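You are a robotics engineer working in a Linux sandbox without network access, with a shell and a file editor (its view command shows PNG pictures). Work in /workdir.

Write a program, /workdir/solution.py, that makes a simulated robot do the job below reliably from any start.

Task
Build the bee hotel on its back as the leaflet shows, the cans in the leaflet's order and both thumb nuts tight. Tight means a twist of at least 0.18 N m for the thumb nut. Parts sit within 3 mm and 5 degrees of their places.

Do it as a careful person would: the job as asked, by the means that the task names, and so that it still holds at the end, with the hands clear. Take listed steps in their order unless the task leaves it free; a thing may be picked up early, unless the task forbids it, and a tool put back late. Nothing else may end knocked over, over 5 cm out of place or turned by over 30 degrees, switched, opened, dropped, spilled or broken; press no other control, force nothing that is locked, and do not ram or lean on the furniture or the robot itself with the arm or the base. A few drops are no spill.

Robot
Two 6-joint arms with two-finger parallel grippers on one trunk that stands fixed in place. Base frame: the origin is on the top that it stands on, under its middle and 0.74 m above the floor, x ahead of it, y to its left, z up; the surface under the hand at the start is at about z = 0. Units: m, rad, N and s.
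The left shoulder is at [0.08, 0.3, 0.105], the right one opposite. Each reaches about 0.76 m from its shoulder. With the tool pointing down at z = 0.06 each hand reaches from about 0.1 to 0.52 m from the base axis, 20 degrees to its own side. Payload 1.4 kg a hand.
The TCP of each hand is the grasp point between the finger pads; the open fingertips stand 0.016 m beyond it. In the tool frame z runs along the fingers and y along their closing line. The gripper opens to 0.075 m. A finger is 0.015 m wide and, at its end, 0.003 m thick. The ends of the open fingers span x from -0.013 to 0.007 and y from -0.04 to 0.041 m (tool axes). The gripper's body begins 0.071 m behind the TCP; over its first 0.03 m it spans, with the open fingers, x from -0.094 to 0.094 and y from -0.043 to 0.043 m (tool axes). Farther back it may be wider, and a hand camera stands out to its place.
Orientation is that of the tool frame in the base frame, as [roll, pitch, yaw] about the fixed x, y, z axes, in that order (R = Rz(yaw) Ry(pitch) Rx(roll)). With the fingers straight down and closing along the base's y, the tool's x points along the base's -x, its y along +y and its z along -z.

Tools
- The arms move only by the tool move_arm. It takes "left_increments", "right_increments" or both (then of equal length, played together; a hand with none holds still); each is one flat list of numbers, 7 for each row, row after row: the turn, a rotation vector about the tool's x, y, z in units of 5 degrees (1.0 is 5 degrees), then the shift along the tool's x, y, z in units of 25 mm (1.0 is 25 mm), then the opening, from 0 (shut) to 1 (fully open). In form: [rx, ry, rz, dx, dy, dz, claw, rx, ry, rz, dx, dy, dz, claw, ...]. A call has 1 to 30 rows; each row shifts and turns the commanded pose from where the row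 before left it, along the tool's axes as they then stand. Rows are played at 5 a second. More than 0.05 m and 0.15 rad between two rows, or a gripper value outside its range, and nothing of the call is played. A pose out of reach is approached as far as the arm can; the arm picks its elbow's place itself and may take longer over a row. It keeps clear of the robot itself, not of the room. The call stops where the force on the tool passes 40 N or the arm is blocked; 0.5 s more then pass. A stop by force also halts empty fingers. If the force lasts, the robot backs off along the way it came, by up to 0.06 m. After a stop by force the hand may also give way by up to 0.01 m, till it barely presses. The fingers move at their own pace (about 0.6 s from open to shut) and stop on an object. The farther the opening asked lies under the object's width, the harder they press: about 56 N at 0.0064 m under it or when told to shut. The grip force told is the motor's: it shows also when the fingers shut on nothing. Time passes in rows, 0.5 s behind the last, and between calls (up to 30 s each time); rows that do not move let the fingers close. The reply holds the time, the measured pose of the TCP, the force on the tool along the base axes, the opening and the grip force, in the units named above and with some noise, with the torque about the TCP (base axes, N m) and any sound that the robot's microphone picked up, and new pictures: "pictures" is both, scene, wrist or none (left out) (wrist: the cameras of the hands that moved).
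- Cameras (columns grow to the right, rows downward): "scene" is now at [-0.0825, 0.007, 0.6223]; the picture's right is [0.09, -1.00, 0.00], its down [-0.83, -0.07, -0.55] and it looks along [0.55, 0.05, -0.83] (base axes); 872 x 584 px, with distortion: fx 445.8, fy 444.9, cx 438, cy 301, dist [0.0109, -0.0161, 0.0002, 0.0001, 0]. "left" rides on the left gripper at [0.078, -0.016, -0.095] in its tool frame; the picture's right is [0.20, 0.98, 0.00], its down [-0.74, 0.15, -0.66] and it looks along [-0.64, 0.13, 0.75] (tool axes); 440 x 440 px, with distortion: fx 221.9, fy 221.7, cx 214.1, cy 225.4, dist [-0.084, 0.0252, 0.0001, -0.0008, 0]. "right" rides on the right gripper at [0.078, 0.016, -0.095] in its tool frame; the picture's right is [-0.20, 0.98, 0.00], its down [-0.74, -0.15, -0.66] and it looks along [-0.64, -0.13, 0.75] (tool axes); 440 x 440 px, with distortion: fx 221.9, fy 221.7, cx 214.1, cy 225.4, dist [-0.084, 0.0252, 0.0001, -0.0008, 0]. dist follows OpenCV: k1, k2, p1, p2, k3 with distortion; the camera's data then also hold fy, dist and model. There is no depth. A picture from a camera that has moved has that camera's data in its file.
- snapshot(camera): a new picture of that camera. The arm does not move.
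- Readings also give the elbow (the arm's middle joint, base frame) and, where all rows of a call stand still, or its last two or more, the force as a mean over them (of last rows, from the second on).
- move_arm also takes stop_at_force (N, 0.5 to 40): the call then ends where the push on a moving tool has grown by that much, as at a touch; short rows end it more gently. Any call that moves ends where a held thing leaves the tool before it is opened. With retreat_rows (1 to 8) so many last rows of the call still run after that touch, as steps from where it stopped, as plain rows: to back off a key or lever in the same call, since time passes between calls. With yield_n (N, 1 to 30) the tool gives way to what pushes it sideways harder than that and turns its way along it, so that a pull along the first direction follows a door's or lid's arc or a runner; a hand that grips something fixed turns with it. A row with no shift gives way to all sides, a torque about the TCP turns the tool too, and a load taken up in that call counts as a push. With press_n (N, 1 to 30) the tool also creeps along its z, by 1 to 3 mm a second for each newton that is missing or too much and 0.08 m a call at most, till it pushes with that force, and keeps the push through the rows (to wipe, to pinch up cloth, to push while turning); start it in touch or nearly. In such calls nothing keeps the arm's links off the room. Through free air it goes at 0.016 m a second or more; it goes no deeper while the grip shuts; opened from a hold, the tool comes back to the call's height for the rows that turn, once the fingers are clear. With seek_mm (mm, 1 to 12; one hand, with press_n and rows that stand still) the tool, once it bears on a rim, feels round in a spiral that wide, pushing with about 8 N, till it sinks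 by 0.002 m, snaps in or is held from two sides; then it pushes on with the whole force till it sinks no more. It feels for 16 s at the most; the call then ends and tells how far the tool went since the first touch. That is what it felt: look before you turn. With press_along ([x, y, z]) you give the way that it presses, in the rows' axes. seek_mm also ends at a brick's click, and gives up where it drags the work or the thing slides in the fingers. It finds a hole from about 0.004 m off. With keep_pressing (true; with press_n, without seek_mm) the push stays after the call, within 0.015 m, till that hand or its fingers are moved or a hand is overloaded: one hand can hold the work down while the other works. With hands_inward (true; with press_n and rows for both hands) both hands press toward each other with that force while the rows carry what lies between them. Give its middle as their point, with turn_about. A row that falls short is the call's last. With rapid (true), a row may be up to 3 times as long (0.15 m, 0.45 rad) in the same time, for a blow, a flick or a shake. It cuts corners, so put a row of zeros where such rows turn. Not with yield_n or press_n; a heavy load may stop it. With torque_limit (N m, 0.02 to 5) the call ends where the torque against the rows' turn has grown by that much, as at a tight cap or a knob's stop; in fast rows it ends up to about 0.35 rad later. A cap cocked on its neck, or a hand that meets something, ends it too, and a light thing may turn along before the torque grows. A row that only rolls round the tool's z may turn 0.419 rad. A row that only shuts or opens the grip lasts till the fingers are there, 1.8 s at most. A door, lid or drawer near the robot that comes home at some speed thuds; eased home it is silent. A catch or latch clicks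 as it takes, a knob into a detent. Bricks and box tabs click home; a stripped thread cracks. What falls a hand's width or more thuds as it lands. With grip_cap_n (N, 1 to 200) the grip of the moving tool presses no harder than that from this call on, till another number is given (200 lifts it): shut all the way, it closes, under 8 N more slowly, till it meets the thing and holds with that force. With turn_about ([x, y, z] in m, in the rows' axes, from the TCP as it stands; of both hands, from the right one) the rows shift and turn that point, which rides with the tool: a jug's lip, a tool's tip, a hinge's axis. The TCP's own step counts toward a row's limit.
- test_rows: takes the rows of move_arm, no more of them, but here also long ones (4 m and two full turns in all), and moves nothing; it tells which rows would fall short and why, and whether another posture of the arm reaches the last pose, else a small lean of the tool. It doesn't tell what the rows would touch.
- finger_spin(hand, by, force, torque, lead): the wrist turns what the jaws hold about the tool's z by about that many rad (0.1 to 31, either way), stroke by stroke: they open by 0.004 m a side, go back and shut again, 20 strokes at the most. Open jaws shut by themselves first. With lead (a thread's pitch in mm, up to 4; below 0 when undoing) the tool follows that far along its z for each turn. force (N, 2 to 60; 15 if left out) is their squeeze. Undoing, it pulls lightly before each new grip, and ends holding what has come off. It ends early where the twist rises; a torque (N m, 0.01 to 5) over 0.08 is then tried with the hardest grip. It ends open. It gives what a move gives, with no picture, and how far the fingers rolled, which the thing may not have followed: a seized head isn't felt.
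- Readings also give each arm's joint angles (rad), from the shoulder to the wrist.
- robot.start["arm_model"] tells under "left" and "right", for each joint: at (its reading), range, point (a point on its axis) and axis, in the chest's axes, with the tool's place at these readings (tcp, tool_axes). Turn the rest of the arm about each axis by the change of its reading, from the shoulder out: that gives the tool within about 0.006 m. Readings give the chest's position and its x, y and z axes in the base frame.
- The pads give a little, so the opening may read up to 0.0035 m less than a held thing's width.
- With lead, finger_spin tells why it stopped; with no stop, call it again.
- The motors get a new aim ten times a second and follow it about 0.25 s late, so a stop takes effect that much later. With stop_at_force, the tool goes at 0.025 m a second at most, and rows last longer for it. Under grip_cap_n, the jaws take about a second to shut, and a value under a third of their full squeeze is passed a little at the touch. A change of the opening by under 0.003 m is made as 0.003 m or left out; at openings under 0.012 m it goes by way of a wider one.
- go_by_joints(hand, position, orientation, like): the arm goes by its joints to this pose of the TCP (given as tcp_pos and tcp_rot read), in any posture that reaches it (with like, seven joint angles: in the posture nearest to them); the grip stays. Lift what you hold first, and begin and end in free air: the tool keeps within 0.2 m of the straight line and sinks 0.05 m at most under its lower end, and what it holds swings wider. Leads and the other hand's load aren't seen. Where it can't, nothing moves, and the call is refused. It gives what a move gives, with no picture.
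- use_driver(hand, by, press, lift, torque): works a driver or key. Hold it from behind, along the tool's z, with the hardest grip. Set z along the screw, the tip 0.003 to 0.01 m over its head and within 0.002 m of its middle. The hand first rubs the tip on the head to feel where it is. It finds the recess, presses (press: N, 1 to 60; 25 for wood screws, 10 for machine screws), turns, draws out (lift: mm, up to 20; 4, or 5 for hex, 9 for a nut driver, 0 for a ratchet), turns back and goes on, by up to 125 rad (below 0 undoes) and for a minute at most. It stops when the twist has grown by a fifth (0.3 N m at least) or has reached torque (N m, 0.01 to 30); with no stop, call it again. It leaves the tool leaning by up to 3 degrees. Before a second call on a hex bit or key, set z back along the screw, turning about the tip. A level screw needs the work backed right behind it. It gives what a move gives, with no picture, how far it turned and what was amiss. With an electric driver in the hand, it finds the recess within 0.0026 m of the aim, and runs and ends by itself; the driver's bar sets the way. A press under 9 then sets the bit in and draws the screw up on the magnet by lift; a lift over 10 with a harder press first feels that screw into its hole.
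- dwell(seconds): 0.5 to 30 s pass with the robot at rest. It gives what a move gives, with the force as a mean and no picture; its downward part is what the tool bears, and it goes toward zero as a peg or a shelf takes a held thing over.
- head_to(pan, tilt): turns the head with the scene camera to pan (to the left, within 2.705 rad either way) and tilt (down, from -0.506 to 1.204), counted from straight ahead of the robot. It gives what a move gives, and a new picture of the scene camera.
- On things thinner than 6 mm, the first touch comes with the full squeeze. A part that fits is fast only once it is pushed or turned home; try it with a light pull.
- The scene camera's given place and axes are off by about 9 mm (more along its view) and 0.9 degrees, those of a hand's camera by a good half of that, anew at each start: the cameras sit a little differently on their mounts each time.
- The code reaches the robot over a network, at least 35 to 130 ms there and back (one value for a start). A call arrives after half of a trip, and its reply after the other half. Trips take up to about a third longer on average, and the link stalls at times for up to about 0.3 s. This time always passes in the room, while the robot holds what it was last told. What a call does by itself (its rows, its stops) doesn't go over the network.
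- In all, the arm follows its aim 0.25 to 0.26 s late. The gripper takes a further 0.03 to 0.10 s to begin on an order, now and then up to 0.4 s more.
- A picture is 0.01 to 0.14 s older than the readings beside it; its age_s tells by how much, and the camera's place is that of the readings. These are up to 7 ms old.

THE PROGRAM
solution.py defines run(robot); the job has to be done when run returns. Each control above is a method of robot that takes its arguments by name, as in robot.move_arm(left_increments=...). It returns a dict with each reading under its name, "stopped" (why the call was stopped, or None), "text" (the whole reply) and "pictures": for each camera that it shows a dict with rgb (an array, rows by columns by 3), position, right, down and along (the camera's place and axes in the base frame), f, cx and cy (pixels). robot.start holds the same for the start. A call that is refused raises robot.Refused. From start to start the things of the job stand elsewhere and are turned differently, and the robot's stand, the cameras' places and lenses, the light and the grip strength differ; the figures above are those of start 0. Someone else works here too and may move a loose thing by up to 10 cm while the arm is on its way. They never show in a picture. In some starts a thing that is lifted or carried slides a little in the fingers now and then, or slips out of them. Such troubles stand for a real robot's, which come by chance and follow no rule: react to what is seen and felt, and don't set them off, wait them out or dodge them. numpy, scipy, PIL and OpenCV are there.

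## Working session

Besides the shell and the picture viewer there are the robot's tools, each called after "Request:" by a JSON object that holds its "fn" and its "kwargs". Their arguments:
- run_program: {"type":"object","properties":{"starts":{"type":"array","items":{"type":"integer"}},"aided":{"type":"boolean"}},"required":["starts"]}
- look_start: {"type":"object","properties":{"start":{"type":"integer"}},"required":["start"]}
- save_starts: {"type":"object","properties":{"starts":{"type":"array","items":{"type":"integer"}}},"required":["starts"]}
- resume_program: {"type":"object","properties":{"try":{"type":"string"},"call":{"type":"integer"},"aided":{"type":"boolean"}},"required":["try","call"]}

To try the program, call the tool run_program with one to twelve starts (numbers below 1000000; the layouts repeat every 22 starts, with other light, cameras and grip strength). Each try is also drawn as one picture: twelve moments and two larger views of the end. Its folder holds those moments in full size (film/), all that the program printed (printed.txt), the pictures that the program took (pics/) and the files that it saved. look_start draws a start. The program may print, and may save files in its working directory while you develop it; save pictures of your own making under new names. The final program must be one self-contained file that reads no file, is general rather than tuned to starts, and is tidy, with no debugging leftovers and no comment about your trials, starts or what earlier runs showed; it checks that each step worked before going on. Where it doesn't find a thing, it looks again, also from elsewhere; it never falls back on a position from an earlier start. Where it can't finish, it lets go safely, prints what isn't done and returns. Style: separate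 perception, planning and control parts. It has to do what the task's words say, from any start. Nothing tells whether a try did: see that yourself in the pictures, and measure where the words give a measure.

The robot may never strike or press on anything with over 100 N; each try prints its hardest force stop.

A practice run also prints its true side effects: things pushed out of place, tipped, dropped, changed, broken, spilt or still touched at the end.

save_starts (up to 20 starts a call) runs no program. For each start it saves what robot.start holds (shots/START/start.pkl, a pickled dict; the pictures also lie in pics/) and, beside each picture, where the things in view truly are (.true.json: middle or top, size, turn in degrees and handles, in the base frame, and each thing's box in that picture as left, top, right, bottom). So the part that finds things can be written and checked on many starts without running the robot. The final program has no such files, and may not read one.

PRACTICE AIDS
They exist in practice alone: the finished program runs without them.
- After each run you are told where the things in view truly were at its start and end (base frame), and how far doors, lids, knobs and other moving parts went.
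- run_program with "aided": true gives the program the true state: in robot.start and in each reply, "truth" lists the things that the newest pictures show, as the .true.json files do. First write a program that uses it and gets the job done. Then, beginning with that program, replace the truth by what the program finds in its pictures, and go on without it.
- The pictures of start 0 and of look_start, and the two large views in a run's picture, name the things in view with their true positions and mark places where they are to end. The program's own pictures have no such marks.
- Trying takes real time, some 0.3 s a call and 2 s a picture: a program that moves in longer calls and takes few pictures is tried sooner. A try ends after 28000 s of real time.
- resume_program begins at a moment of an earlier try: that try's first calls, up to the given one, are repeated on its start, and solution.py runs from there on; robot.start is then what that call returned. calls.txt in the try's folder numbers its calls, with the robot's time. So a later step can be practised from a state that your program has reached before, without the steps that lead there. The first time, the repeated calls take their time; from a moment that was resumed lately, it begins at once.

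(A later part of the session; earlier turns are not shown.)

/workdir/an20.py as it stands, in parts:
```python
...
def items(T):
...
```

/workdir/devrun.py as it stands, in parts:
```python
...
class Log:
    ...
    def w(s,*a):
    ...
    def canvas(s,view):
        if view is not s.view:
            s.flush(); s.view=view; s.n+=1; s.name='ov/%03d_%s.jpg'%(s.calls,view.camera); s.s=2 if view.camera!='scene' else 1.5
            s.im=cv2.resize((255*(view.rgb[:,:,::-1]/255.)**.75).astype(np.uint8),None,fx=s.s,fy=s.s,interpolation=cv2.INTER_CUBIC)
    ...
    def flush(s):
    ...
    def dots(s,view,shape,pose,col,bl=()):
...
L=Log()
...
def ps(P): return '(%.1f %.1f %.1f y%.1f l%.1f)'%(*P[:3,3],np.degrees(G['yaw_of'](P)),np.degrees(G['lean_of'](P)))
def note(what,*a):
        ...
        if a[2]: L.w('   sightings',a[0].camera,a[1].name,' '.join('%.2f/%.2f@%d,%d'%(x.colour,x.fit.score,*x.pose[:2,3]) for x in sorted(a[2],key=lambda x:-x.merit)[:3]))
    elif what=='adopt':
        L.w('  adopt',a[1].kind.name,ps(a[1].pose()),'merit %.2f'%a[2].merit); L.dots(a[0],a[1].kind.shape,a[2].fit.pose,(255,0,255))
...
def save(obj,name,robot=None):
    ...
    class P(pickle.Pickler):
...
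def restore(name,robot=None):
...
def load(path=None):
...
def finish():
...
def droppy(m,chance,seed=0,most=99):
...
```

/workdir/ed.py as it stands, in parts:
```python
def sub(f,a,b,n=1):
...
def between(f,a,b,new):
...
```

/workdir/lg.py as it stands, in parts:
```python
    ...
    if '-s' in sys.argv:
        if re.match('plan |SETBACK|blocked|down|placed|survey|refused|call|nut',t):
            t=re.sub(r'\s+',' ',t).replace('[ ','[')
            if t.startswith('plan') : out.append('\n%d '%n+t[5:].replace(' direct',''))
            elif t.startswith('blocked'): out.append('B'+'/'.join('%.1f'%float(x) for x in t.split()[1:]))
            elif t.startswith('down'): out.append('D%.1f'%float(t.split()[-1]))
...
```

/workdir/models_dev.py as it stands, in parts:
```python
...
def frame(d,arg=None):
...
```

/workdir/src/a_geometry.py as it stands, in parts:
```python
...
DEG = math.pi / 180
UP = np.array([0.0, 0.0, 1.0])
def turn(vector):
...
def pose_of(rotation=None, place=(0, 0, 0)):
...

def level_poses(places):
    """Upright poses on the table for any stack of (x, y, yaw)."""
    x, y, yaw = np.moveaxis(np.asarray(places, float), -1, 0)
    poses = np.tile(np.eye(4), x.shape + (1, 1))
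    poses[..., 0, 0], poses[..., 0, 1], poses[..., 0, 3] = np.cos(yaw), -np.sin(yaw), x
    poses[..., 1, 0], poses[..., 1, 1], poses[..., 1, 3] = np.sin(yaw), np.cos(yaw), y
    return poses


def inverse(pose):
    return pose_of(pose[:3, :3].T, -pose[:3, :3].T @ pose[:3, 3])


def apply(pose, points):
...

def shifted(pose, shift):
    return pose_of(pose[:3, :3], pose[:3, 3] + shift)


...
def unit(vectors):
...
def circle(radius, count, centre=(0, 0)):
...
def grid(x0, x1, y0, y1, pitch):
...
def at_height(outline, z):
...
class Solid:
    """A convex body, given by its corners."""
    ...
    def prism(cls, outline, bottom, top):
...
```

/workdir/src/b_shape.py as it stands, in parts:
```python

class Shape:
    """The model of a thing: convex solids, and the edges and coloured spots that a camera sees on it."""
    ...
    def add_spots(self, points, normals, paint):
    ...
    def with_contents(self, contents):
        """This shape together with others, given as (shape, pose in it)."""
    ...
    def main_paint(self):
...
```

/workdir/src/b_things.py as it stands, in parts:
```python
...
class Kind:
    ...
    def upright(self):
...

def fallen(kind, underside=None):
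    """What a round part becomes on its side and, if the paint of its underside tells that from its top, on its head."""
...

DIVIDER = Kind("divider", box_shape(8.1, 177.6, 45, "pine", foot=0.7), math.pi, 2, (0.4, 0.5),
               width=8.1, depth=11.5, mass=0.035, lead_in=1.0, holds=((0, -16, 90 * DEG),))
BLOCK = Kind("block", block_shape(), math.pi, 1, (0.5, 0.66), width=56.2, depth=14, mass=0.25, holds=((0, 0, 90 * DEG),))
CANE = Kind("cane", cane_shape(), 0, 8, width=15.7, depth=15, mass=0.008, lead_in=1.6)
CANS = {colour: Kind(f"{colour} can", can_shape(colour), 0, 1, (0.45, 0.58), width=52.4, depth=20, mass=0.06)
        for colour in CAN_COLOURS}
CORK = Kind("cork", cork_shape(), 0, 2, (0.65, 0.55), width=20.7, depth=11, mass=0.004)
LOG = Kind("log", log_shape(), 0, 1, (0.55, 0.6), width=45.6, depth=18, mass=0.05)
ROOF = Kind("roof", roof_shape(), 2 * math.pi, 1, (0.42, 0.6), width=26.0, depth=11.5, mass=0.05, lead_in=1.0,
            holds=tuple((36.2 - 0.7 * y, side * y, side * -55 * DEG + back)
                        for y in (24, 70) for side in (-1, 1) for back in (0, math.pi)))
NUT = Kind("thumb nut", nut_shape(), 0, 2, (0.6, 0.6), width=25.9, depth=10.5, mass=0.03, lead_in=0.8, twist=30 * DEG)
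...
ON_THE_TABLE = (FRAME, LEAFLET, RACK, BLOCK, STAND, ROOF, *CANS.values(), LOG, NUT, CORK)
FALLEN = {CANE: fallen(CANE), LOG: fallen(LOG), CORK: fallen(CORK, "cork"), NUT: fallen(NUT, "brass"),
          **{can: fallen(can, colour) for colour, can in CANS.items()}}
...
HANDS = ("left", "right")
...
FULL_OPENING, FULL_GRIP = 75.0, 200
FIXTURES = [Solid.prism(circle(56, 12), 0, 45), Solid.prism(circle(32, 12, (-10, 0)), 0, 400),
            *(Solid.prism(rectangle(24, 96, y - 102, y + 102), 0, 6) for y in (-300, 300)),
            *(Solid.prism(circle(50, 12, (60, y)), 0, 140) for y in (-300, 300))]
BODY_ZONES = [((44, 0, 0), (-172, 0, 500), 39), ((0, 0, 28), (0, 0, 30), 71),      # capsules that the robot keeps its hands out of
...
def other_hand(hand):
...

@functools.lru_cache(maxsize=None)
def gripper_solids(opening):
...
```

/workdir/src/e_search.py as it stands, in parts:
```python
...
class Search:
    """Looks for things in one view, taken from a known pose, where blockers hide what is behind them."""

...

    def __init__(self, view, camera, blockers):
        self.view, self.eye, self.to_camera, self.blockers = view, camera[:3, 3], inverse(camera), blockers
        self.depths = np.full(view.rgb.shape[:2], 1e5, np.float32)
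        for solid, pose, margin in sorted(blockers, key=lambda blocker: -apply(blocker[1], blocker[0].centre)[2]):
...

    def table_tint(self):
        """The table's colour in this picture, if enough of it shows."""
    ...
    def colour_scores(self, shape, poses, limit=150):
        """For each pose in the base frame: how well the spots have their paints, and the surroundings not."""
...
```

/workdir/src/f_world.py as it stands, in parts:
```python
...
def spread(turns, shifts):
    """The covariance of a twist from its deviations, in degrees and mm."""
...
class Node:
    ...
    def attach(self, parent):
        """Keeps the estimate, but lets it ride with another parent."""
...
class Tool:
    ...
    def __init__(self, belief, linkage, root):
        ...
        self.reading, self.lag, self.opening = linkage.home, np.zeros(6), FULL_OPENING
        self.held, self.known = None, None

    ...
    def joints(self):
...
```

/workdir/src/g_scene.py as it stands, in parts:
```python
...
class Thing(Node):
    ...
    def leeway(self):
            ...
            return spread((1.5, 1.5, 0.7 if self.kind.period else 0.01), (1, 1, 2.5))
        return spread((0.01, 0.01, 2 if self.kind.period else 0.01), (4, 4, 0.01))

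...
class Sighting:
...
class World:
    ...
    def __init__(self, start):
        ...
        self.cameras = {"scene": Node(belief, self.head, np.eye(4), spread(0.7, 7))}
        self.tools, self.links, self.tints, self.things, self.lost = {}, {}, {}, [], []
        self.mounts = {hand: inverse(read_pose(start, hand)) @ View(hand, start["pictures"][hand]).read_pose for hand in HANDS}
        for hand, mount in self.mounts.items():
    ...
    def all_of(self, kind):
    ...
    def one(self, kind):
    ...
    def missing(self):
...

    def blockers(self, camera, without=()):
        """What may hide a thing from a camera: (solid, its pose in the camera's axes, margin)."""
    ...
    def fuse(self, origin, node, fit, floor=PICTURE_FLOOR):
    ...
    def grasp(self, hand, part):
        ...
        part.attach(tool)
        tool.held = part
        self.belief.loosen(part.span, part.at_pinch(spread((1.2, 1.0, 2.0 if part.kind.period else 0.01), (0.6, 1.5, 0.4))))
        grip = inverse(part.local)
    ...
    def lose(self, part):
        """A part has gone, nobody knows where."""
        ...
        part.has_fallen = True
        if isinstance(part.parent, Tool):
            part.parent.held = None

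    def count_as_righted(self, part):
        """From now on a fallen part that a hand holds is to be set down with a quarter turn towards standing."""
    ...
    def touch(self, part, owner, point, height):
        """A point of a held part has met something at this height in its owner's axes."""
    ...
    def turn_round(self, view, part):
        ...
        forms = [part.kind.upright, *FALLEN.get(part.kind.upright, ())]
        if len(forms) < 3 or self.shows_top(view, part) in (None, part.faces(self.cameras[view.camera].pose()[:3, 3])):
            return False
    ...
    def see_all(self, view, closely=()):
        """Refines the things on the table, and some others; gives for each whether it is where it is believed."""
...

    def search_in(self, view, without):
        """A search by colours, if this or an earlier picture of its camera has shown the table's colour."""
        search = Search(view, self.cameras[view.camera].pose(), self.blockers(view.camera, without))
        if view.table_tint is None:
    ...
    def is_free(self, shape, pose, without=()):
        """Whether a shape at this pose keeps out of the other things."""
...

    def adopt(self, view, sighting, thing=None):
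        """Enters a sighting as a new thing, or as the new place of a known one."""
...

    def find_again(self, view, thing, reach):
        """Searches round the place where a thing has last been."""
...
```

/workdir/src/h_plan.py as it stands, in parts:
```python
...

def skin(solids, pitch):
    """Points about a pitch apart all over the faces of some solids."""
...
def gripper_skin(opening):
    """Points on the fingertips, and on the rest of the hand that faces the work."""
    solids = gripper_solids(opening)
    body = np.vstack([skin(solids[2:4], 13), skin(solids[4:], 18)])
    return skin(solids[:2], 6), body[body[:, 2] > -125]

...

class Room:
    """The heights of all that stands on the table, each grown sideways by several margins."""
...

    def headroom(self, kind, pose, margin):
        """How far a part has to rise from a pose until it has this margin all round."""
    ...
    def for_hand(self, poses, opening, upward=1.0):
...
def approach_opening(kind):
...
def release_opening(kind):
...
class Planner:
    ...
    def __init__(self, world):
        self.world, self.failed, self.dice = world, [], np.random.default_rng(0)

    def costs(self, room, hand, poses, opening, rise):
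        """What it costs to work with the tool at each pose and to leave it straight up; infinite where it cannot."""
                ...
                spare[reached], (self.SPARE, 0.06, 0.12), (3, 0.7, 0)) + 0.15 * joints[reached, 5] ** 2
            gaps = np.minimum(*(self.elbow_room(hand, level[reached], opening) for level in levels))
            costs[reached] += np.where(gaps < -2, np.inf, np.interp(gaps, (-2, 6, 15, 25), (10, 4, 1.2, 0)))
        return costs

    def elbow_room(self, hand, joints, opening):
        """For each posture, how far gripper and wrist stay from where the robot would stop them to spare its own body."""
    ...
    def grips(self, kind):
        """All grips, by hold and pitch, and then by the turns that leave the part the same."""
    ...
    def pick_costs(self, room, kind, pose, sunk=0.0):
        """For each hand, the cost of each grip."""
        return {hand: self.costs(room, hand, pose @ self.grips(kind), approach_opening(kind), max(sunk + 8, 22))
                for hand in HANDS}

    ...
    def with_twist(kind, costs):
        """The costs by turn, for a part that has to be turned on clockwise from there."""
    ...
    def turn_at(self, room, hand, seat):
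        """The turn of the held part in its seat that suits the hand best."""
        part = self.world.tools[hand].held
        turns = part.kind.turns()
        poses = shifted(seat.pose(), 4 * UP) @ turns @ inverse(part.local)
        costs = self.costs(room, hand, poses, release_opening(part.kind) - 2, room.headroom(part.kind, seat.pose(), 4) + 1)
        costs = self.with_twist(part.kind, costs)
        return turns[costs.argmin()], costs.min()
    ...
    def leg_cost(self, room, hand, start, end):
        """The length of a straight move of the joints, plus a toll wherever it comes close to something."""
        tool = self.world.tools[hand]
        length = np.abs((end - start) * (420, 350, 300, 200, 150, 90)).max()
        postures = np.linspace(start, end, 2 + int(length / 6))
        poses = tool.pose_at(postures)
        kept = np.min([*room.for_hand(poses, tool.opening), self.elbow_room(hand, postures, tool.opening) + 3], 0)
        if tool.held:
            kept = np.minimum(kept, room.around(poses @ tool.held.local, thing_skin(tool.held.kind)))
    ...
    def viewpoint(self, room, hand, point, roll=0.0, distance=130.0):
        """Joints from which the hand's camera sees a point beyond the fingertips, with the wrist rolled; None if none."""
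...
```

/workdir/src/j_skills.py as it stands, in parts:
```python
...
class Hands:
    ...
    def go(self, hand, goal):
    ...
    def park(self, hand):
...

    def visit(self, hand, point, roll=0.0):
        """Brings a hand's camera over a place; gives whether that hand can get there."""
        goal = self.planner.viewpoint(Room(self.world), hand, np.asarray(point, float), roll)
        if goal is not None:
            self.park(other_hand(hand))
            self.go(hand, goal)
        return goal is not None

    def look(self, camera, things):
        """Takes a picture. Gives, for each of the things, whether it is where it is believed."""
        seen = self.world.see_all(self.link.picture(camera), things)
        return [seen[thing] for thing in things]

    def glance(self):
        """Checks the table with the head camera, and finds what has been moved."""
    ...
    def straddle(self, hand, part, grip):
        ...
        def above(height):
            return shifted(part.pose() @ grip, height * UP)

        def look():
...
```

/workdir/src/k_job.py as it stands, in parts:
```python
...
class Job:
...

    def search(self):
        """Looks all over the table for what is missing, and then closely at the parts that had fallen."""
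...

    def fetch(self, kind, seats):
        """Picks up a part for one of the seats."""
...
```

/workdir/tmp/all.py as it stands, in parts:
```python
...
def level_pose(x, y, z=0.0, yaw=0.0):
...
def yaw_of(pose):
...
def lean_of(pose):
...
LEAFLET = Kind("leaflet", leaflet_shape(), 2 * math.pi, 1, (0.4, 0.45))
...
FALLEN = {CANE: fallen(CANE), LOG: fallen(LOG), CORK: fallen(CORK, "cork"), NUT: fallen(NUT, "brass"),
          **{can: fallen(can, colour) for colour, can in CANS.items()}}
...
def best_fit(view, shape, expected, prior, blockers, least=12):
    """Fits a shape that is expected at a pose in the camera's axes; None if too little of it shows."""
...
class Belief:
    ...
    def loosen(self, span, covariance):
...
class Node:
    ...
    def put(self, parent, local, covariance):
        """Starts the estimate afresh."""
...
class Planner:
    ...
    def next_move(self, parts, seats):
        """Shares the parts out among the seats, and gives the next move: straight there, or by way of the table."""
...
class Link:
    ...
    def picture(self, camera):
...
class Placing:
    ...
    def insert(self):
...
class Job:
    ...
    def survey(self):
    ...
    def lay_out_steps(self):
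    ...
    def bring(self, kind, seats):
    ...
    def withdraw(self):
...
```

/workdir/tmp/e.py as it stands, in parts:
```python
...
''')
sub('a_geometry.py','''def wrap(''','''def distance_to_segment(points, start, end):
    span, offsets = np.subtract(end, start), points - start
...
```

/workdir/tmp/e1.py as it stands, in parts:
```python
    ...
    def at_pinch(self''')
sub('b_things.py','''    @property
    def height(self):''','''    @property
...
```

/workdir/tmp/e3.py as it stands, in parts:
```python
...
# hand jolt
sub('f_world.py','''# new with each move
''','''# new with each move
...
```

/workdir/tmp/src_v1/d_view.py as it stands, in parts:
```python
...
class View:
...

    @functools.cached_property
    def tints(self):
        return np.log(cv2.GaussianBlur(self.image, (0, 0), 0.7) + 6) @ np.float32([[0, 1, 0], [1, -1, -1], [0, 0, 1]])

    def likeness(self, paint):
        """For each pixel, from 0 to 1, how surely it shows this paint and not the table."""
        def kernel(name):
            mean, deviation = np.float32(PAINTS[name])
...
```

```bash
cd /workdir && cp -r src bak/src_ctx9a && cat tmp/off1.py offplan.py && grep -n "release_opening\|kind.width\|FALLEN\|\.righted\|has_fallen" src/*.py | grep -v "^src/b_things" | cut -c1-150
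```

```text
import sys,glob,os,time; sys.path.insert(0,'/workdir'); os.chdir('/workdir/tmp')
import devrun; from devrun import np
m=devrun.load()
job=devrun.restore('/workdir/runs/029_start16/cp/23.pkl'); w=job.world; P=m.Planner(w)
rng=np.random.default_rng(0)
for kind,seats in job.steps:
    if kind not in m.FALLEN or kind.name in('yellow can','red can'): continue
    part=w.all_of(kind)[0]; keep=part.parent,part.local
    for form in m.FALLEN[kind]:
        out=[]; t=time.time()
        for yaw in ([0,60,120,180,240,300] if form.period else [0]):
            part.kind=form; part.parent=None; part.local=m.level_pose(170,40,0,np.radians(yaw))
            try: mv=P.next_move([part],seats[:1]); out.append('%s%.0f/%d%s'%(mv.hand[0],mv.cost,round(180-np.degrees(m.lean_of(mv.grip))),'' if mv.seat.owner else '*'))
            except m.Setback: out.append('FAIL')
        print(form.name,*out,'t%.0f'%(time.time()-t),flush=True)
    part.kind=kind; part.parent,part.local=keep
"offline: plan the whole job from the first checkpoint of runs"
import sys,glob,os,time; sys.path.insert(0,'/workdir'); os.chdir('/workdir/tmp')
import devrun; from devrun import np
m=devrun.load()
for run in sys.argv[1:]:
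    cps=sorted(glob.glob('/workdir/runs/%s/cp/*.pkl'%run),key=lambda f:int(os.path.basename(f)[:-4]))
    old=devrun.restore(cps[0]); w=old.world; job=object.__new__(m.Job); job.world=w; job.planner=m.Planner(w); job.colours=old.colours
    if w.missing(): print(run,'missing'); continue
    out=[]; t=time.time(); job.lay_out_steps()
    for kind,seats in job.steps:
        s=kind.name[:5]+':'
        for _ in range(20):
            op=[x for x in seats if not x.part]
            if not op: break
            try: mv=job.planner.next_move([p for p in w.all_of(kind) if not p.fitted],op)
            except m.Setback: 
                s+=' FAIL'; mv=m.Move('x',np.eye(4),99,[p for p in w.all_of(kind) if not p.fitted][0],op[0])
            s+=' %s%.0f/%d%s'%(mv.hand[0],mv.cost,round(180-np.degrees(m.lean_of(mv.grip))),'' if mv.seat.owner else '*')
            mv.part.parent,mv.part.local=mv.seat.owner,mv.seat.local
            if mv.seat.owner: mv.seat.part=mv.part; mv.part.fitted=True
        if kind is not m.CANE: out.append(s)
    for seat in seats:
        h,g,a,b=job.planner.sweep(seat.part,3.15); out.append('%s p%.0f %.0f'%(h[0],180-np.degrees(m.lean_of(g)),np.degrees(a-b)))
    print(run[4:],' | '.join(out),'t%.0f'%(time.time()-t))
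src/g_scene.py:19:        self.kind, self.fitted, self.has_fallen = kind, False, False
src/g_scene.py:163:        part.has_fallen = True
src/g_scene.py:171:        part.kind = part.kind.righted
src/g_scene.py:231:        return not (tool and thing.has_fallen and not thing.parent and self.turn_round(view, thing))
src/g_scene.py:235:        forms = [part.kind.upright, *FALLEN.get(part.kind.upright, ())]
src/g_scene.py:246:        face = apply(pose, at_height([circle(share * kind.width / 2, 16) for share in (0.05, 0.15, 0.3, 0.45, 0.6)], height))
src/g_scene.py:330:            forms = [kind, *FALLEN.get(kind, ())] if any(part.kind.upright is kind for part in self.lost) else [kind]
src/h_plan.py:107:    return min(FULL_OPENING, kind.width + 12)
src/h_plan.py:112:    return np.array([(0, -kind.width / 2, 10), (0, kind.width / 2, 10)])
src/h_plan.py:115:def release_opening(kind):
src/h_plan.py:116:    return kind.width + 5.5
src/h_plan.py:188:        stops = np.array([shifted(stop.pose(), 1.5 * UP) for stop in self.table_seats(room, kind.righted)[:30]])
src/h_plan.py:190:        poses, fit = (stops[:, None] @ kind.righted.turns()).reshape(-1, 4, 4) @ grips, grips[:, 0, 2, 2] < -0.5
src/h_plan.py:193:            costs[hand][fit] = self.costs(room, hand, poses[fit], release_opening(kind), 20)
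src/h_plan.py:197:        if kind.righted and seat.owner:
src/h_plan.py:201:        return {hand: self.with_twist(kind, self.costs(room, hand, poses, release_opening(kind), rise)) for hand in HANDS}
src/h_plan.py:271:        costs = self.costs(room, hand, poses, release_opening(part.kind) - 2, room.headroom(part.kind, seat.pose(), 4) + 1)
src/j_skills.py:24:        if (part := tool.held) and tool.opening < 0.7 * part.kind.width - 1:
src/j_skills.py:84:            if not self.world.find_again(self.link.picture("scene"), thing, 200) and thing.kind.width:
src/j_skills.py:106:        arm.settle(above(kind.depth + 6), tips, 0.15 * (opening - kind.width))
src/j_skills.py:117:        if not -4 < arm.tool.opening - kind.width < 2:
src/j_skills.py:227:        self.arm.set_fingers(release_opening(self.kind))
src/k_job.py:97:        parts = [part for part in self.loose(kind) if part.kind.righted][:1] or self.loose(kind)
src/k_job.py:101:        if move.part.kind.righted and move.seat.owner:
```

```bash
cd /workdir && cat > tmp/e2.py <<'E'
from ed import *
# ---- forms
between('b_things.py','def fallen(kind','DIVIDER = Kind(','''def tipped(kind, name, yaw, period, depth, holds, shape=None):
    """The form of a fallen part from which a quarter turn about its y axis leads to a kind, turned by yaw."""
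    rotation = turn([0, 90 * DEG, 0]) @ turn([0, 0, yaw])
    corners = kind.shape.corners() @ rotation.T
    low, high = corners.min(0), corners.max(0)
    quarter = pose_of(rotation, -(low + high) / 2 * (1, 1, 0) - low[2] * UP)
    return replace(kind, name=f"{kind.upright.name} {name}", shape=Shape().with_contents([(shape or kind.shape, quarter)]),
                   period=period, width=high[1] - low[1], depth=depth, twist=0.0, righted=kind, quarter=quarter,
                   holds=tuple(itertools.product(holds, [0], (0, math.pi))))


def fallen_rod(kind, underside=None):
    """A round part on its side and, if the paint of its underside tells that from its top, on its head."""
    radius, shape = kind.width / 2, kind.shape.with_contents([])
    if underside:
        shape.add_spots(at_height(np.vstack([circle(0.78 * radius, 10), circle(1, 3)]), 0), -UP, underside)
    end = kind.height / 2 - min(0.3 * kind.height, 12)
    lying = tipped(kind, "on its side", 0, math.pi * (2 if underside else 1), radius + min(radius - 1.5, 11), (end, 0, -end), shape)
    return (lying, tipped(lying, "on its head", 0, 0, max(kind.depth, 12.5), [0])) if underside else (lying,)


def fallen_box(kind, period, depth):
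    """A long part on its end, and on the side that it can only leave by way of that."""
    end = tipped(kind, "on its end", 90 * DEG, period, 70, [kind.height / 2 - 10])
    return end, tipped(end, "on its side", 90 * DEG, period, depth, (10, 35, -35))


''')
between('b_things.py','FALLEN = {','\n\n# ====','''FALLEN = {DIVIDER: fallen_box(DIVIDER, math.pi, 7), BLOCK: fallen_box(BLOCK, 2 * math.pi, 20), ROOF: (),
          CANE: fallen_rod(CANE), LOG: fallen_rod(LOG), CORK: fallen_rod(CORK, "cork"), NUT: fallen_rod(NUT, "brass"),
          **{can: fallen_rod(can, colour) for colour, can in CANS.items()}}
''')
sub('b_things.py','''FIXTURES = [Solid.prism(circle(56, 12), 0, 45), Solid.prism(circle(32, 12, (-10, 0)), 0, 400),
''','''FIXTURES = [Solid.prism(circle(56, 12), 0, 45),
            Solid(np.vstack([at_height(circle(32, 12), 45), at_height(circle(32, 12, (-125, 0)), 400)])),
''')
# ---- geometry
between('a_geometry.py','def level_poses(','def inverse(','''def level_poses(places):
    """Upright poses on the table for any stack of (x, y, yaw)."""
    x, y, yaw = np.moveaxis(np.asarray(places, float), -1, 0)
    poses = np.tile(np.eye(4), x.shape + (1, 1))
    poses[..., 0, 0], poses[..., 0, 1], poses[..., 0, 3] = np.cos(yaw), -np.sin(yaw), x
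    poses[..., 1, 0], poses[..., 1, 1], poses[..., 1, 3] = np.sin(yaw), np.cos(yaw), y
    return poses


''')
sub('a_geometry.py','''def shifted(pose, shift):''','''def apply_each(poses, points):
    return points @ np.swapaxes(poses[..., :3, :3], -1, -2) + poses[..., None, :3, 3]


def shifted(pose, shift):''')
s=open('/workdir/src/h_plan.py').read(); i=s.index('def skin(solids'); j=s.index('@functools',i); skin=s[i:j]; open('/workdir/src/h_plan.py','w').write(s[:i]+s[j:])
sub('b_shape.py','class Shape:',skin+'''class Relief:
    """The height of the highest of some solids over each square mm of the table."""

    CORNER, SIZE = np.array([-150, -800]), np.array([900, 1600])

    def __init__(self, placed):
        self.heights = np.zeros(self.SIZE, np.uint8)
        for solid, pose in placed:
            self.raise_to(solid, pose)

    def cells(self, points):
        return np.clip(points[..., :2] - (self.CORNER - 0.5), 0, self.SIZE - 1).astype(np.int32)

    def raise_to(self, solid, pose):
        corners = apply(pose, solid.corners)
        cells = self.cells(corners)
        low, high = cells.min(0), cells.max(0) + 1
        mask = np.zeros(high - low, np.uint8)
        cv2.fillConvexPoly(mask, cv2.convexHull(np.ascontiguousarray((cells - low)[:, ::-1])), 1)
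        x, y = np.ogrid[low[0]:high[0], low[1]:high[1]]
        top = np.full(mask.shape, min(corners[:, 2].max(), 255))
        for a, b, c, d in solid.planes @ inverse(pose):
            if c > 0.3:
                top = np.minimum(top, -(a * (x + self.CORNER[0]) + b * (y + self.CORNER[1]) + d) / c)
        window = self.heights[low[0]:high[0], low[1]:high[1]]
        np.maximum(window, (np.maximum(top, 0) + 0.5).astype(np.uint8) * mask, out=window)

    def lowered(self, poses, points):
        """The poses, each at the height where the first of some points comes to rest."""
        points, poses = apply_each(poses, points), poses.copy()
        heights = cv2.erode(self.heights, np.ones((5, 5), np.uint8))[tuple(np.moveaxis(self.cells(points), -1, 0))]
        poses[:, 2, 3] += (heights - points[..., 2]).max(1)
        return poses


class Shape:''')
# ---- room
between('h_plan.py','class Room:','    def headroom(','''class Room(Relief):
    """The heights of all that stands on the table, each grown sideways by several margins."""

    MARGINS = np.array([0, 1, 2, 3, 5, 8, 12, 18])

    def __init__(self, world, without=()):
        super().__init__(world.obstacles(without))
        layers = [self.heights]
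        for step in np.diff(self.MARGINS):
            layers.append(cv2.dilate(layers[-1], cv2.getStructuringElement(cv2.MORPH_ELLIPSE, (2 * step + 1,) * 2)))
        self.layers = np.stack(layers, -1).reshape(-1, len(layers))

    def around(self, poses, points, upward=1.0):
        """For each pose, the margin that its points keep; upward scales the margin from below. -1 if they touch."""
        points = apply_each(poses, points).astype(np.float32)
        cells = self.cells(points)
        heights = self.layers[cells[..., 0] * self.SIZE[1] + cells[..., 1]]
        kept = ((points[..., 2:] - heights).min(-2) >= upward * self.MARGINS).sum(-1)
        return np.r_[-1, self.MARGINS][kept]

''')
sub('h_plan.py','''    body = np.vstack([skin(solids[2:4], 13), skin(solids[4:], 18)])
    return skin(solids[:2], 6), body[body[:, 2] > -125]''','''    return skin(solids[:2], 6), np.vstack([skin(solids[2:4], 13), skin(solids[4::2], 18), skin(solids[5:6], 25)])''')
sub('h_plan.py','and on the rest of the hand that faces the work.','and on the rest of the hand.')
sub('h_plan.py','''def release_opening(kind):
    return kind.width + 5.5''','''def release_opening(width):
    return width + 5.5''')
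sub('h_plan.py','release_opening(kind)','release_opening(kind.width)',2)
sub('h_plan.py','''        part = self.world.tools[hand].held
        turns = part.kind.turns()
        poses = shifted(seat.pose(), 4 * UP) @ turns @ inverse(part.local)
        costs = self.costs(room, hand, poses, release_opening(part.kind) - 2, room.headroom(part.kind, seat.pose(), 4) + 1)
        costs = self.with_twist(part.kind, costs)''','''        tool = self.world.tools[hand]
        kind, turns = tool.held.kind, tool.held.kind.turns()
        poses = shifted(seat.pose(), 4 * UP) @ turns @ inverse(tool.held.local)
        rise = room.headroom(kind, seat.pose(), 4) + 1
        costs = self.with_twist(kind, self.costs(room, hand, poses, release_opening(tool.gap) - 2, rise))''')
sub('h_plan.py','''        self.world, self.failed, self.dice = world, [], np.random.default_rng(0)
''','''        self.world, self.failed, self.dice = world, [], np.random.default_rng(0)
        self.wrists = {hand: [(link, skin([solid], 25)) for link, solid in world.links[hand][-2:]] for hand in HANDS}
''')
sub('h_plan.py','''            gaps = np.minimum(*(self.elbow_room(hand, level[reached], opening) for level in levels))
''','''            gaps = np.minimum(*(self.elbow_room(hand, level[reached], opening) for level in levels))
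            gaps = np.where(self.wrist_room(room, hand, joints[reached]) < 8, -np.inf, gaps)
''')
sub('h_plan.py','''    def elbow_room(self''','''    def wrist_room(self, room, hand, joints):
        """For each posture, the margin that forearm and wrist keep from the things."""
        tool = self.world.tools[hand]
        frames = tool.root.pose() @ tool.linkage.frames(joints)
        return np.min([room.around(frames[:, link], points) for link, points in self.wrists[hand]], 0)

    def elbow_room(self''')
sub('h_plan.py','''        kept = np.min([*room.for_hand(poses, tool.opening), self.elbow_room(hand, postures, tool.opening) + 3], 0)
''','''        kept = np.min([*room.for_hand(poses, tool.opening), self.wrist_room(room, hand, postures),
                       self.elbow_room(hand, postures, tool.opening) + 3], 0)
''')
sub('h_plan.py','''        return {hand: self.costs(room, hand, pose @ self.grips(kind), approach_opening(kind), max(sunk + 8, 22))
                for hand in HANDS}''','''        poses = pose @ self.grips(kind)
        slant = (poses[..., 2, 1] / 0.2) ** 2
        return {hand: self.costs(room, hand, poses, approach_opening(kind), max(sunk + 8, 22)) + slant for hand in HANDS}''')
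sub('f_world.py','self.held, self.known = None, None','self.held, self.gap, self.known = None, 0.0, None')
sub('j_skills.py','tool.opening < 0.7 * part.kind.width - 1','tool.opening < 0.7 * tool.gap - 1')
sub('j_skills.py','release_opening(self.kind)','release_opening(self.arm.tool.gap)')
sub('j_skills.py','''            return shifted(part.pose() @ grip, height * UP)
''','''            pose = part.pose() @ grip
            return shifted(pose, height * unit(UP - pose[2, 1] * pose[:3, 1]))
''')
between('j_skills.py','    def visit(self','    def look(self, camera','''    def visit(self, hand, point, roll=0.0):
        """Brings a hand's camera over a place; gives whether that hand has got there."""
        goal = self.planner.viewpoint(Room(self.world), hand, np.asarray(point, float), roll)
        if goal is None:
            return False
        try:
            self.park(other_hand(hand))
            self.go(hand, goal)
        except Setback as setback:
            print(f"Leaving out a view: {setback}.")
            return False
        return True

''')
# ---- search
between('e_search.py','        self.depths = np.full','    def table_tint(','''        self.depths = np.full(view.coarse_rays.shape[:2], 1e5, np.float32)
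        for solid, pose, margin in blockers:
            self.draw(solid, pose, margin)

    def draw(self, solid, pose, margin):
        """Enters the depth of a solid's front for each pixel that it covers."""
        corners = apply(pose, solid.corners + unit(solid.corners - solid.centre) * margin)
        if (corners[:, 2] > 5).all():
            mask, planes = np.zeros(self.depths.shape, np.uint8), solid.planes @ inverse(pose)
            cv2.fillConvexPoly(mask, cv2.convexHull((self.view.project(corners) / 2).round().astype(np.int32)), 1)
            fronts, covered = planes[planes[:, 3] > 0], mask > 0
            depths = fronts[:, 3] / np.maximum(-self.view.coarse_rays[covered] @ fronts[:, :3].T, 1e-6)
            self.depths[covered] = np.minimum(self.depths[covered], np.minimum(depths.max(1, initial=0), corners[:, 2].max()))

    def visible(self, points):
        """Pixels of points in the base frame, and whether each is in plain sight."""
        seen = apply(self.to_camera, points).astype(np.float32)
        pixels = self.view.project(seen)
        columns, rows = np.moveaxis(np.clip(pixels + 1, 0, self.view.size - 1).astype(int) // 2, -1, 0)
        return pixels, self.view.shows(seen, pixels) & (self.depths[rows, columns] > seen[..., 2] - 4)

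''')
sub('d_view.py','''    @functools.cached_property
    def tints(self):''','''    @functools.cached_property
    def coarse_rays(self):
        """The rays of every other column and row."""
        return self.rays(grid(0, self.size[0] - 1, 0, self.size[1] - 1, 2))

    @functools.cached_property
    def tints(self):''')
open('/workdir/src/e_search.py','a').write('''

def propped_poses(searches, shape, relief, tilts, area, count):
    """By the colours in several views: the likeliest poses of a shape that rests on other things, tilted about y and x."""
    dice, centred = np.random.default_rng(0), pose_of(None, -shape.corners().mean(0))
    size = np.ptp(shape.corners(), axis=0).max()
    points, seeds = skin(shape.solids, max(5.0, size / 12)), dice.uniform((*area[::2], 0), (*area[1::2], 130), (200000, 3))
    density = dice.random(len(seeds))
    for search in searches:
        pixels, visible = search.visible(seeds)
        density *= np.where(visible, sample(search.view.likeness(shape.main_paint()), pixels), search.UNSEEN) + 0.05
    seeds = seeds[np.argsort(-density)[:6000], :2] + dice.normal(size=(6000, 2)) * size / 10
    trials = np.c_[seeds, dice.uniform(-1, 1, (len(seeds), 3)) * (math.pi, *tilts)]
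    for level in range(9):
        poses = level_poses(trials[:, :3])
        poses[:, :3, :3] = Rotation.from_euler("ZYX", trials[:, 2:]).as_matrix()
        poses = np.concatenate([relief.lowered(part @ centred, points) for part in np.array_split(poses, 1 + len(poses) // 1500)])
        scores = np.mean([search.colour_scores(shape, poses, 90) for search in searches], 0)
        marks, best = apply_each(poses, np.vstack([size / 2 * np.eye(3)[:2 if tilts[1] else 0], shape.corners().mean(0), shape.axis()])), []
        for index in np.argsort(-scores)[:500]:
            if len(best) < 24 and all(np.abs(marks[index] - marks[other]).max() > size / 6 for other in best):
                best.append(index)
        jitter = dice.normal(size=(60, 1, 5)) * np.r_[size / 9, size / 9, 0.25, 0.3 * np.array(tilts)] * 0.72 ** level
        trials = np.vstack([trials[best], (trials[best] + jitter).reshape(-1, 5)])
    return [(scores[index], poses[index]) for index in best[:count]]
''')
sub('e_search.py','''        marks, best = apply_each(poses, np.vstack([size / 2 * np.eye(3)[:2 if tilts[1] else 0], shape.corners().mean(0), shape.axis()])), []
''','''        ends = shape.rods[0][0] if shape.rods else shape.corners()
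        marks, best = np.sort(apply_each(poses, ends), 1), []
''')
# ---- scene
sub('g_scene.py','self.kind, self.fitted, self.has_fallen = kind, False, False','self.kind, self.fitted, self.has_fallen, self.propped = kind, False, False, False')
sub('g_scene.py','''        return spread((0.01, 0.01, 2 if self.kind.period else 0.01), (4, 4, 0.01))''','''        return spread(3, 4) if self.propped else spread((0.01, 0.01, 2 if self.kind.period else 0.01), (4, 4, 0.01))''')
sub('g_scene.py','''        tool.held = part
''','''        tool.held, tool.gap, part.propped = part, part.kind.width, False
''')
sub('g_scene.py','''        if isinstance(part.parent, Tool):
            part.parent.held = None
''','''        if isinstance(part.parent, Tool):
            part.parent.held = None
        part.attach(None)
''')
sub('g_scene.py','''    def blockers(self, camera''','''    def obstacles(self, without=()):
        """The solids that stand on the table, each with its pose."""
        standing = [thing for thing in self.things if thing not in without and not isinstance(thing.parent, Tool)]
        return ([(solid, np.eye(4)) for solid in FIXTURES]
                + [(solid, thing.pose()) for thing in standing for solid in thing.kind.shape.solids])

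    def blockers(self, camera''')
E
PYTHONPATH=. python3 tmp/e2.py; grep -n "rays(" src/*.py
```

```text
src/d_view.py:63:    def rays(self, pixels):
src/d_view.py:76:    def coarse_rays(self):
src/d_view.py:78:        return self.rays(grid(0, self.size[0] - 1, 0, self.size[1] - 1, 2))
```

```bash
cd /workdir && cat > tmp/e3.py <<'E'
from ed import *
sub('e_search.py','''    """Looks for things in one view, taken from a known pose, where blockers hide what is behind them."""''',
'''    """Looks for things in one view from a known pose. They count where they stand so far ahead of the blockers."""''')
sub('e_search.py','''    def __init__(self, view, camera, blockers):
        self.view, self.eye, self.to_camera, self.blockers = view, camera[:3, 3], inverse(camera), blockers
''','''    def __init__(self, view, camera, blockers, ahead=12):
        self.view, self.eye, self.to_camera, self.blockers = view, camera[:3, 3], inverse(camera), blockers
''')
sub('e_search.py','''            self.draw(solid, pose, margin)
''','''            self.draw(solid, pose, margin)
        self.depths -= ahead
''')
sub('e_search.py','seen[..., 2] - 4)','seen[..., 2])')
sub('g_scene.py','''    def search_in(self, view, without):
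        """A search by colours, if this or an earlier picture of its camera has shown the table's colour."""
        search = Search(view, self.cameras[view.camera].pose(), self.blockers(view.camera, without))''',
'''    def search_in(self, view, without=(), **options):
        """A search by colours, if this or an earlier picture of its camera has shown the table's colour."""
        search = Search(view, self.cameras[view.camera].pose(), self.blockers(view.camera, without), **options)''')
between('g_scene.py','    def adopt(self','    def find_again(','''    def enter(self, kind, pose, thing=None):
        """Enters a new thing or a lost one, or the new place of a known one."""
        propped = lean_of(pose) > 5 * DEG or pose[2, 3] > 6
        doubt = spread(3, 4) if propped else spread((0.05, 0.05, 3 if kind.period else 0.01), (8, 8, 0.15))
        pose = pose if propped else level_pose(*pose[:2, 3], 0, yaw_of(pose))
        thing = thing or next((part for part in self.lost if part.kind.upright is kind.upright), None)
        if thing in self.lost:
            self.lost.remove(thing)
            self.things.append(thing)
        if thing:
            thing.kind, thing.propped = kind, propped
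            thing.put(None, pose, doubt)
        else:
            thing = Thing(self.belief, kind, None, pose, doubt)
            self.things += [thing] + [Thing(self.belief, part, thing, pose_of(None, place), spread(0.4, 0.4))
                                      for part, place in kind.contents]
        return thing

    def adopt(self, view, sighting, thing=None):
        """Enters a sighting on the table, and ties it to the camera that has made it."""
        kind = sighting.kind
        thing = self.enter(kind, level_pose(*sighting.pose[:2, 3], 0, yaw_of(sighting.pose)), thing)
        sheet = spread((0, 1, 0), (0, 0, 2)) * (kind is LEAFLET)
        self.belief.loosen(thing.span, spread((0, 0, 10 if kind.period else 0), (29, 29, 0)) + sheet)
        note("adopt", view, thing, sighting)  #dev
        self.fuse(self.cameras[view.camera], thing, sighting.fit, spread(0.5, 1.5))

    def is_mirage(self, sighting):
        return any(kind is sighting.kind and np.linalg.norm(place - sighting.pose[:3, 3]) < 15 for kind, place in self.mirages)

    def discover(self, view, least_merit):
        """Adds the missing things that a view shows well enough."""
        for kind in self.missing():
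            forms = [kind, *FALLEN[kind]] if any(part.kind.upright is kind for part in self.lost) else [kind]
            sightings = [sighting for form in forms for sighting in self.sightings(view, form)]
            for sighting in sorted(sightings, key=lambda sighting: -sighting.merit):
                if (sighting.merit > least_merit and len(self.all_of(kind)) < kind.count
                        and self.is_free(sighting.kind.shape, sighting.pose) and not self.is_mirage(sighting)):
                    self.adopt(view, sighting)

    def trace(self, searches, part):
        """Looks in several views for a lost part near where it has gone, also on top of other things."""
        (x, y), relief, found = part.pose()[:2, 3], Relief(self.obstacles()), []
        for kind in (part.kind.upright, *FALLEN[part.kind.upright]):
            tilts = 55 * DEG, 0 if kind.shape.rods else 45 * DEG
            for colour, pose in propped_poses(searches, kind.shape, relief, tilts, (x - 200, x + 200, y - 200, y + 200), 4):
                fit, pose = joint_fit(searches, kind.shape, pose)
                found += [Sighting(kind, colour, fit, pose)] if fit else []
        found = sorted((sighting for sighting in found if not self.is_mirage(sighting)), key=lambda sighting: -sighting.merit)
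        note("trace", searches, found)  #dev
        if found and found[0].merit > -0.15:
            self.enter(found[0].kind, found[0].pose, part)

''')
sub('g_scene.py','''        self.tools, self.links, self.tints, self.things, self.lost = {}, {}, {}, [], []
''','''        self.tools, self.links, self.tints = {}, {}, {}
        self.things, self.lost, self.mirages = [], [], []
''')
sub('g_scene.py','''        if len(forms) < 3 or self.shows_top''','''        if len(forms) < 3 or not part.kind.shape.rods or part.kind.upright is NUT or self.shows_top''')
open('/workdir/src/e_search.py','a').write('''

def joint_fit(searches, shape, pose):
    """Fits a shape to the edges in several views; gives a fit with their mean score, and the pose in the base frame."""
    for _ in range(2):
        doubt, fits = spread(4, 4), []
        for search in searches:
            fit = best_fit(search.view, shape, search.to_camera @ pose, doubt + spread(0.4, 1.2), search.blockers, 16)
            if fit:
                fits.append(fit)
                pose, doubt = inverse(search.to_camera) @ fit.pose, np.linalg.inv(np.linalg.inv(doubt) + 0.2 * fit.information)
    return fits and replace(fits[0], score=np.average([fit.score for fit in fits], weights=[fit.count for fit in fits])), pose
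''')
between('k_job.py','    def search(self):','    def fetch(self','''    def trace(self):
        """Looks from several sides at the places where parts have gone."""
        for part in list(self.world.lost):
            searches = []
            for hand, roll in itertools.product(HANDS, (-0.9, 0.9)):
                if self.hands.visit(hand, (*part.pose()[:2, 3], 70), roll):
                    view = self.link.picture(hand)
                    self.world.see_all(view)
                    searches.append(self.world.search_in(view, ahead=2))
            for hand in HANDS:
                self.hands.park(hand)
            searches.append(self.world.search_in(self.link.picture("scene"), ahead=2))
            self.world.trace([search for search in searches if search], part)

    def confirm(self, part):
        """Looks closely at a part that has been found again, and drops the find unless the close views bear it out."""
        seen = [self.hands.look(hand, [part])[0] for hand, roll in itertools.product(HANDS, (-0.9, 0.9))
                if self.hands.visit(hand, part.top(), roll)]
        note("confirm", part.kind.name, seen, part.pose())  #dev
        if seen.count(True) <= seen.count(False):
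            self.world.mirages.append((part.kind, part.pose()[:3, 3]))
            self.world.lose(part)

    def search(self):
        """Looks for what is missing: from afar, where it has gone, and all over the table."""
        self.world.mirages.clear()
        for way in (self.look_over, self.trace, self.look_round):
            lost = {part: part.pose() for part in self.world.lost}
            if self.world.missing():
                way()
            for part, pose in lost.items():
                if part in self.world.things:
                    self.confirm(part)
                if part in self.world.lost:
                    part.local = pose

''')
sub('/workdir/devrun.py','''    elif what=='adopt':''','''    elif what=='trace':
        L.w('  trace',len(a[0]),*['%s %.2f/%.2f %s'%(x.kind.name.split()[-1],x.colour,x.fit.score,ps(x.pose)) for x in a[1][:3]])
        os.makedirs('tr',exist_ok=True); save((L.world,[(s.view.camera,{'rgb':s.view.rgb,**{k:v for k,v in s.view.__dict__.items() if k in('size','focal','centre','lens','read_pose','table_tint')}},s.to_camera,s.blockers) for s in a[0]]),'tr/%d.pkl'%L.calls)
        for i,s in enumerate(a[0] if a[1] else []):
            L.tag='t%d'%i; L.dots(s.view,a[1][0].kind.shape,s.to_camera@a[1][0].pose,(255,0,255),s.blockers); L.flush()
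        L.tag=''
    elif what=='adopt':''')
sub('/workdir/devrun.py',"'ov/%03d_%s.jpg'%(s.calls,view.camera)","'ov/%03d_%s%s.jpg'%(s.calls,s.tag,view.camera)")
sub('/workdir/lg.py',"'plan |SETBACK|","'plan |trace|confirm|adopt|SETBACK|")
sub('/workdir/lg.py',"            elif t.startswith('blocked')","            elif t.startswith('adopt') and n<60: pass\n            elif t.startswith('blocked')")
E
PYTHONPATH=. python3 tmp/e3.py; cat > tmp/off1.py <<'E'
import sys,glob,os,time; sys.path.insert(0,'/workdir'); os.chdir('/workdir/tmp')
import devrun; from devrun import np
m=devrun.load()
job=devrun.restore('/workdir/runs/029_start16/cp/23.pkl'); w=job.world; P=m.Planner(w)
for kind,seats in job.steps:
    if kind.name in('yellow can','red can') or (sys.argv[1:] and kind.name not in sys.argv): continue
    part=w.all_of(kind)[0]; keep=part.parent,part.local
    for form in m.FALLEN[kind]:
        out=[]; t=time.time()
        for yaw in ([0,60,120,180,240,300] if form.period else [0]):
            part.kind=form; part.parent=None; part.local=m.level_pose(170,40,0,np.radians(yaw))
            try: mv=P.next_move([part],seats[:1]); out.append('%s%.0f/%d%s'%(mv.hand[0],mv.cost,round(180-np.degrees(m.lean_of(mv.grip))),'' if mv.seat.owner else '*'))
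            except m.Setback: out.append('FAIL')
        print(form.name,np.ptp(form.shape.corners(),axis=0),'w%.1f'%form.width,*out,'t%.0f'%(time.time()-t),flush=True)
    part.kind=kind; part.parent,part.local=keep
E
timeout 550 python3 tmp/off1.py
```

```text
divider on its end [ 45.    8.1 177.6] w8.1 r13/6* l11/42 r10/36 r13/6* l10/36 r10/36 t14
divider on its side [177.6  45.    8.1] w45.0 r7/0* r4/35 r4/35 r7/0* r4/35 r5/35 t6
block on its end [ 62.   56.2 168. ] w56.2 r14/0* l11/36 r15/6* r14/6* r11/35 r11/35 t9
block on its side [168.   62.   56.2] w62.0 l8/0* r9/0* r9/0* l9/0* r9/0* l8/0* t16
cane on its side [70.8  15.76 15.76] w15.8 l7/0* r5/35 l7/0* l7/0* r5/35 l7/0* t33
blue can on its side [70.5 52.4 52.4] w52.4 l12/0* r9/0* l9/6* r12/0* r8/48 l8/0* t29
blue can on its head [52.4 52.4 70.5] w52.4 r9/48 t11
cork on its side [43.  20.7 20.7] w20.7 r10/0* r9/0* r9/0* r10/0* r7/42 l8/0* t30
cork on its head [20.7 20.7 43. ] w20.7 r9/48 t16
log on its side [50.5 45.6 45.6] w45.6 r9/0* r6/35 l8/35 r9/0* r6/35 l6/35 t31
thumb nut on its side [14.  25.9 25.9] w25.9 l22/6* r22/0* r22/0* r22/0* r17/48 r22/0* t30
thumb nut on its head [25.9 25.9 14. ] w25.9 r16/0* t17
```

```bash
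cd /workdir && cat > tmp/droptest.py <<'E'
import sys; sys.path.insert(0,'/workdir')
import devrun, traceback, numpy as np
def run(robot):
    m=devrun.load(); L=devrun.L; m.print=lambda *a:None
    try:
        job=m.Job(robot); w=job.world; job.survey(); job.lay_out_steps()
        devrun.droppy(m,{**{k.name:0.55 for k in m.FALLEN},'cane':0.12,'cork':0.2,'roof':0.9,'block':0.8},int(robot.start['left_tcp_pos'][0]*1e6+robot.start['right_tcp_pos'][2]*1e7))
        for kind,seats in job.steps:
            try: job.persist(lambda: job.bring(kind,[s for s in seats if not s.part]),lambda: all(s.part for s in seats),6+len(seats))
            except m.Stuck as e:
                L.w('SETBACK stuck',e); print('stuck',L.calls,e); w.lost.clear(); m.ON_THE_TABLE=tuple(k for k in m.ON_THE_TABLE if k is not kind); job.withdraw()
        job.withdraw()
    except Exception: print(traceback.format_exc(-3,False)[-700:])
    devrun.finish()
E
cp tmp/droptest.py solution.py
```

```text
(no output)
```

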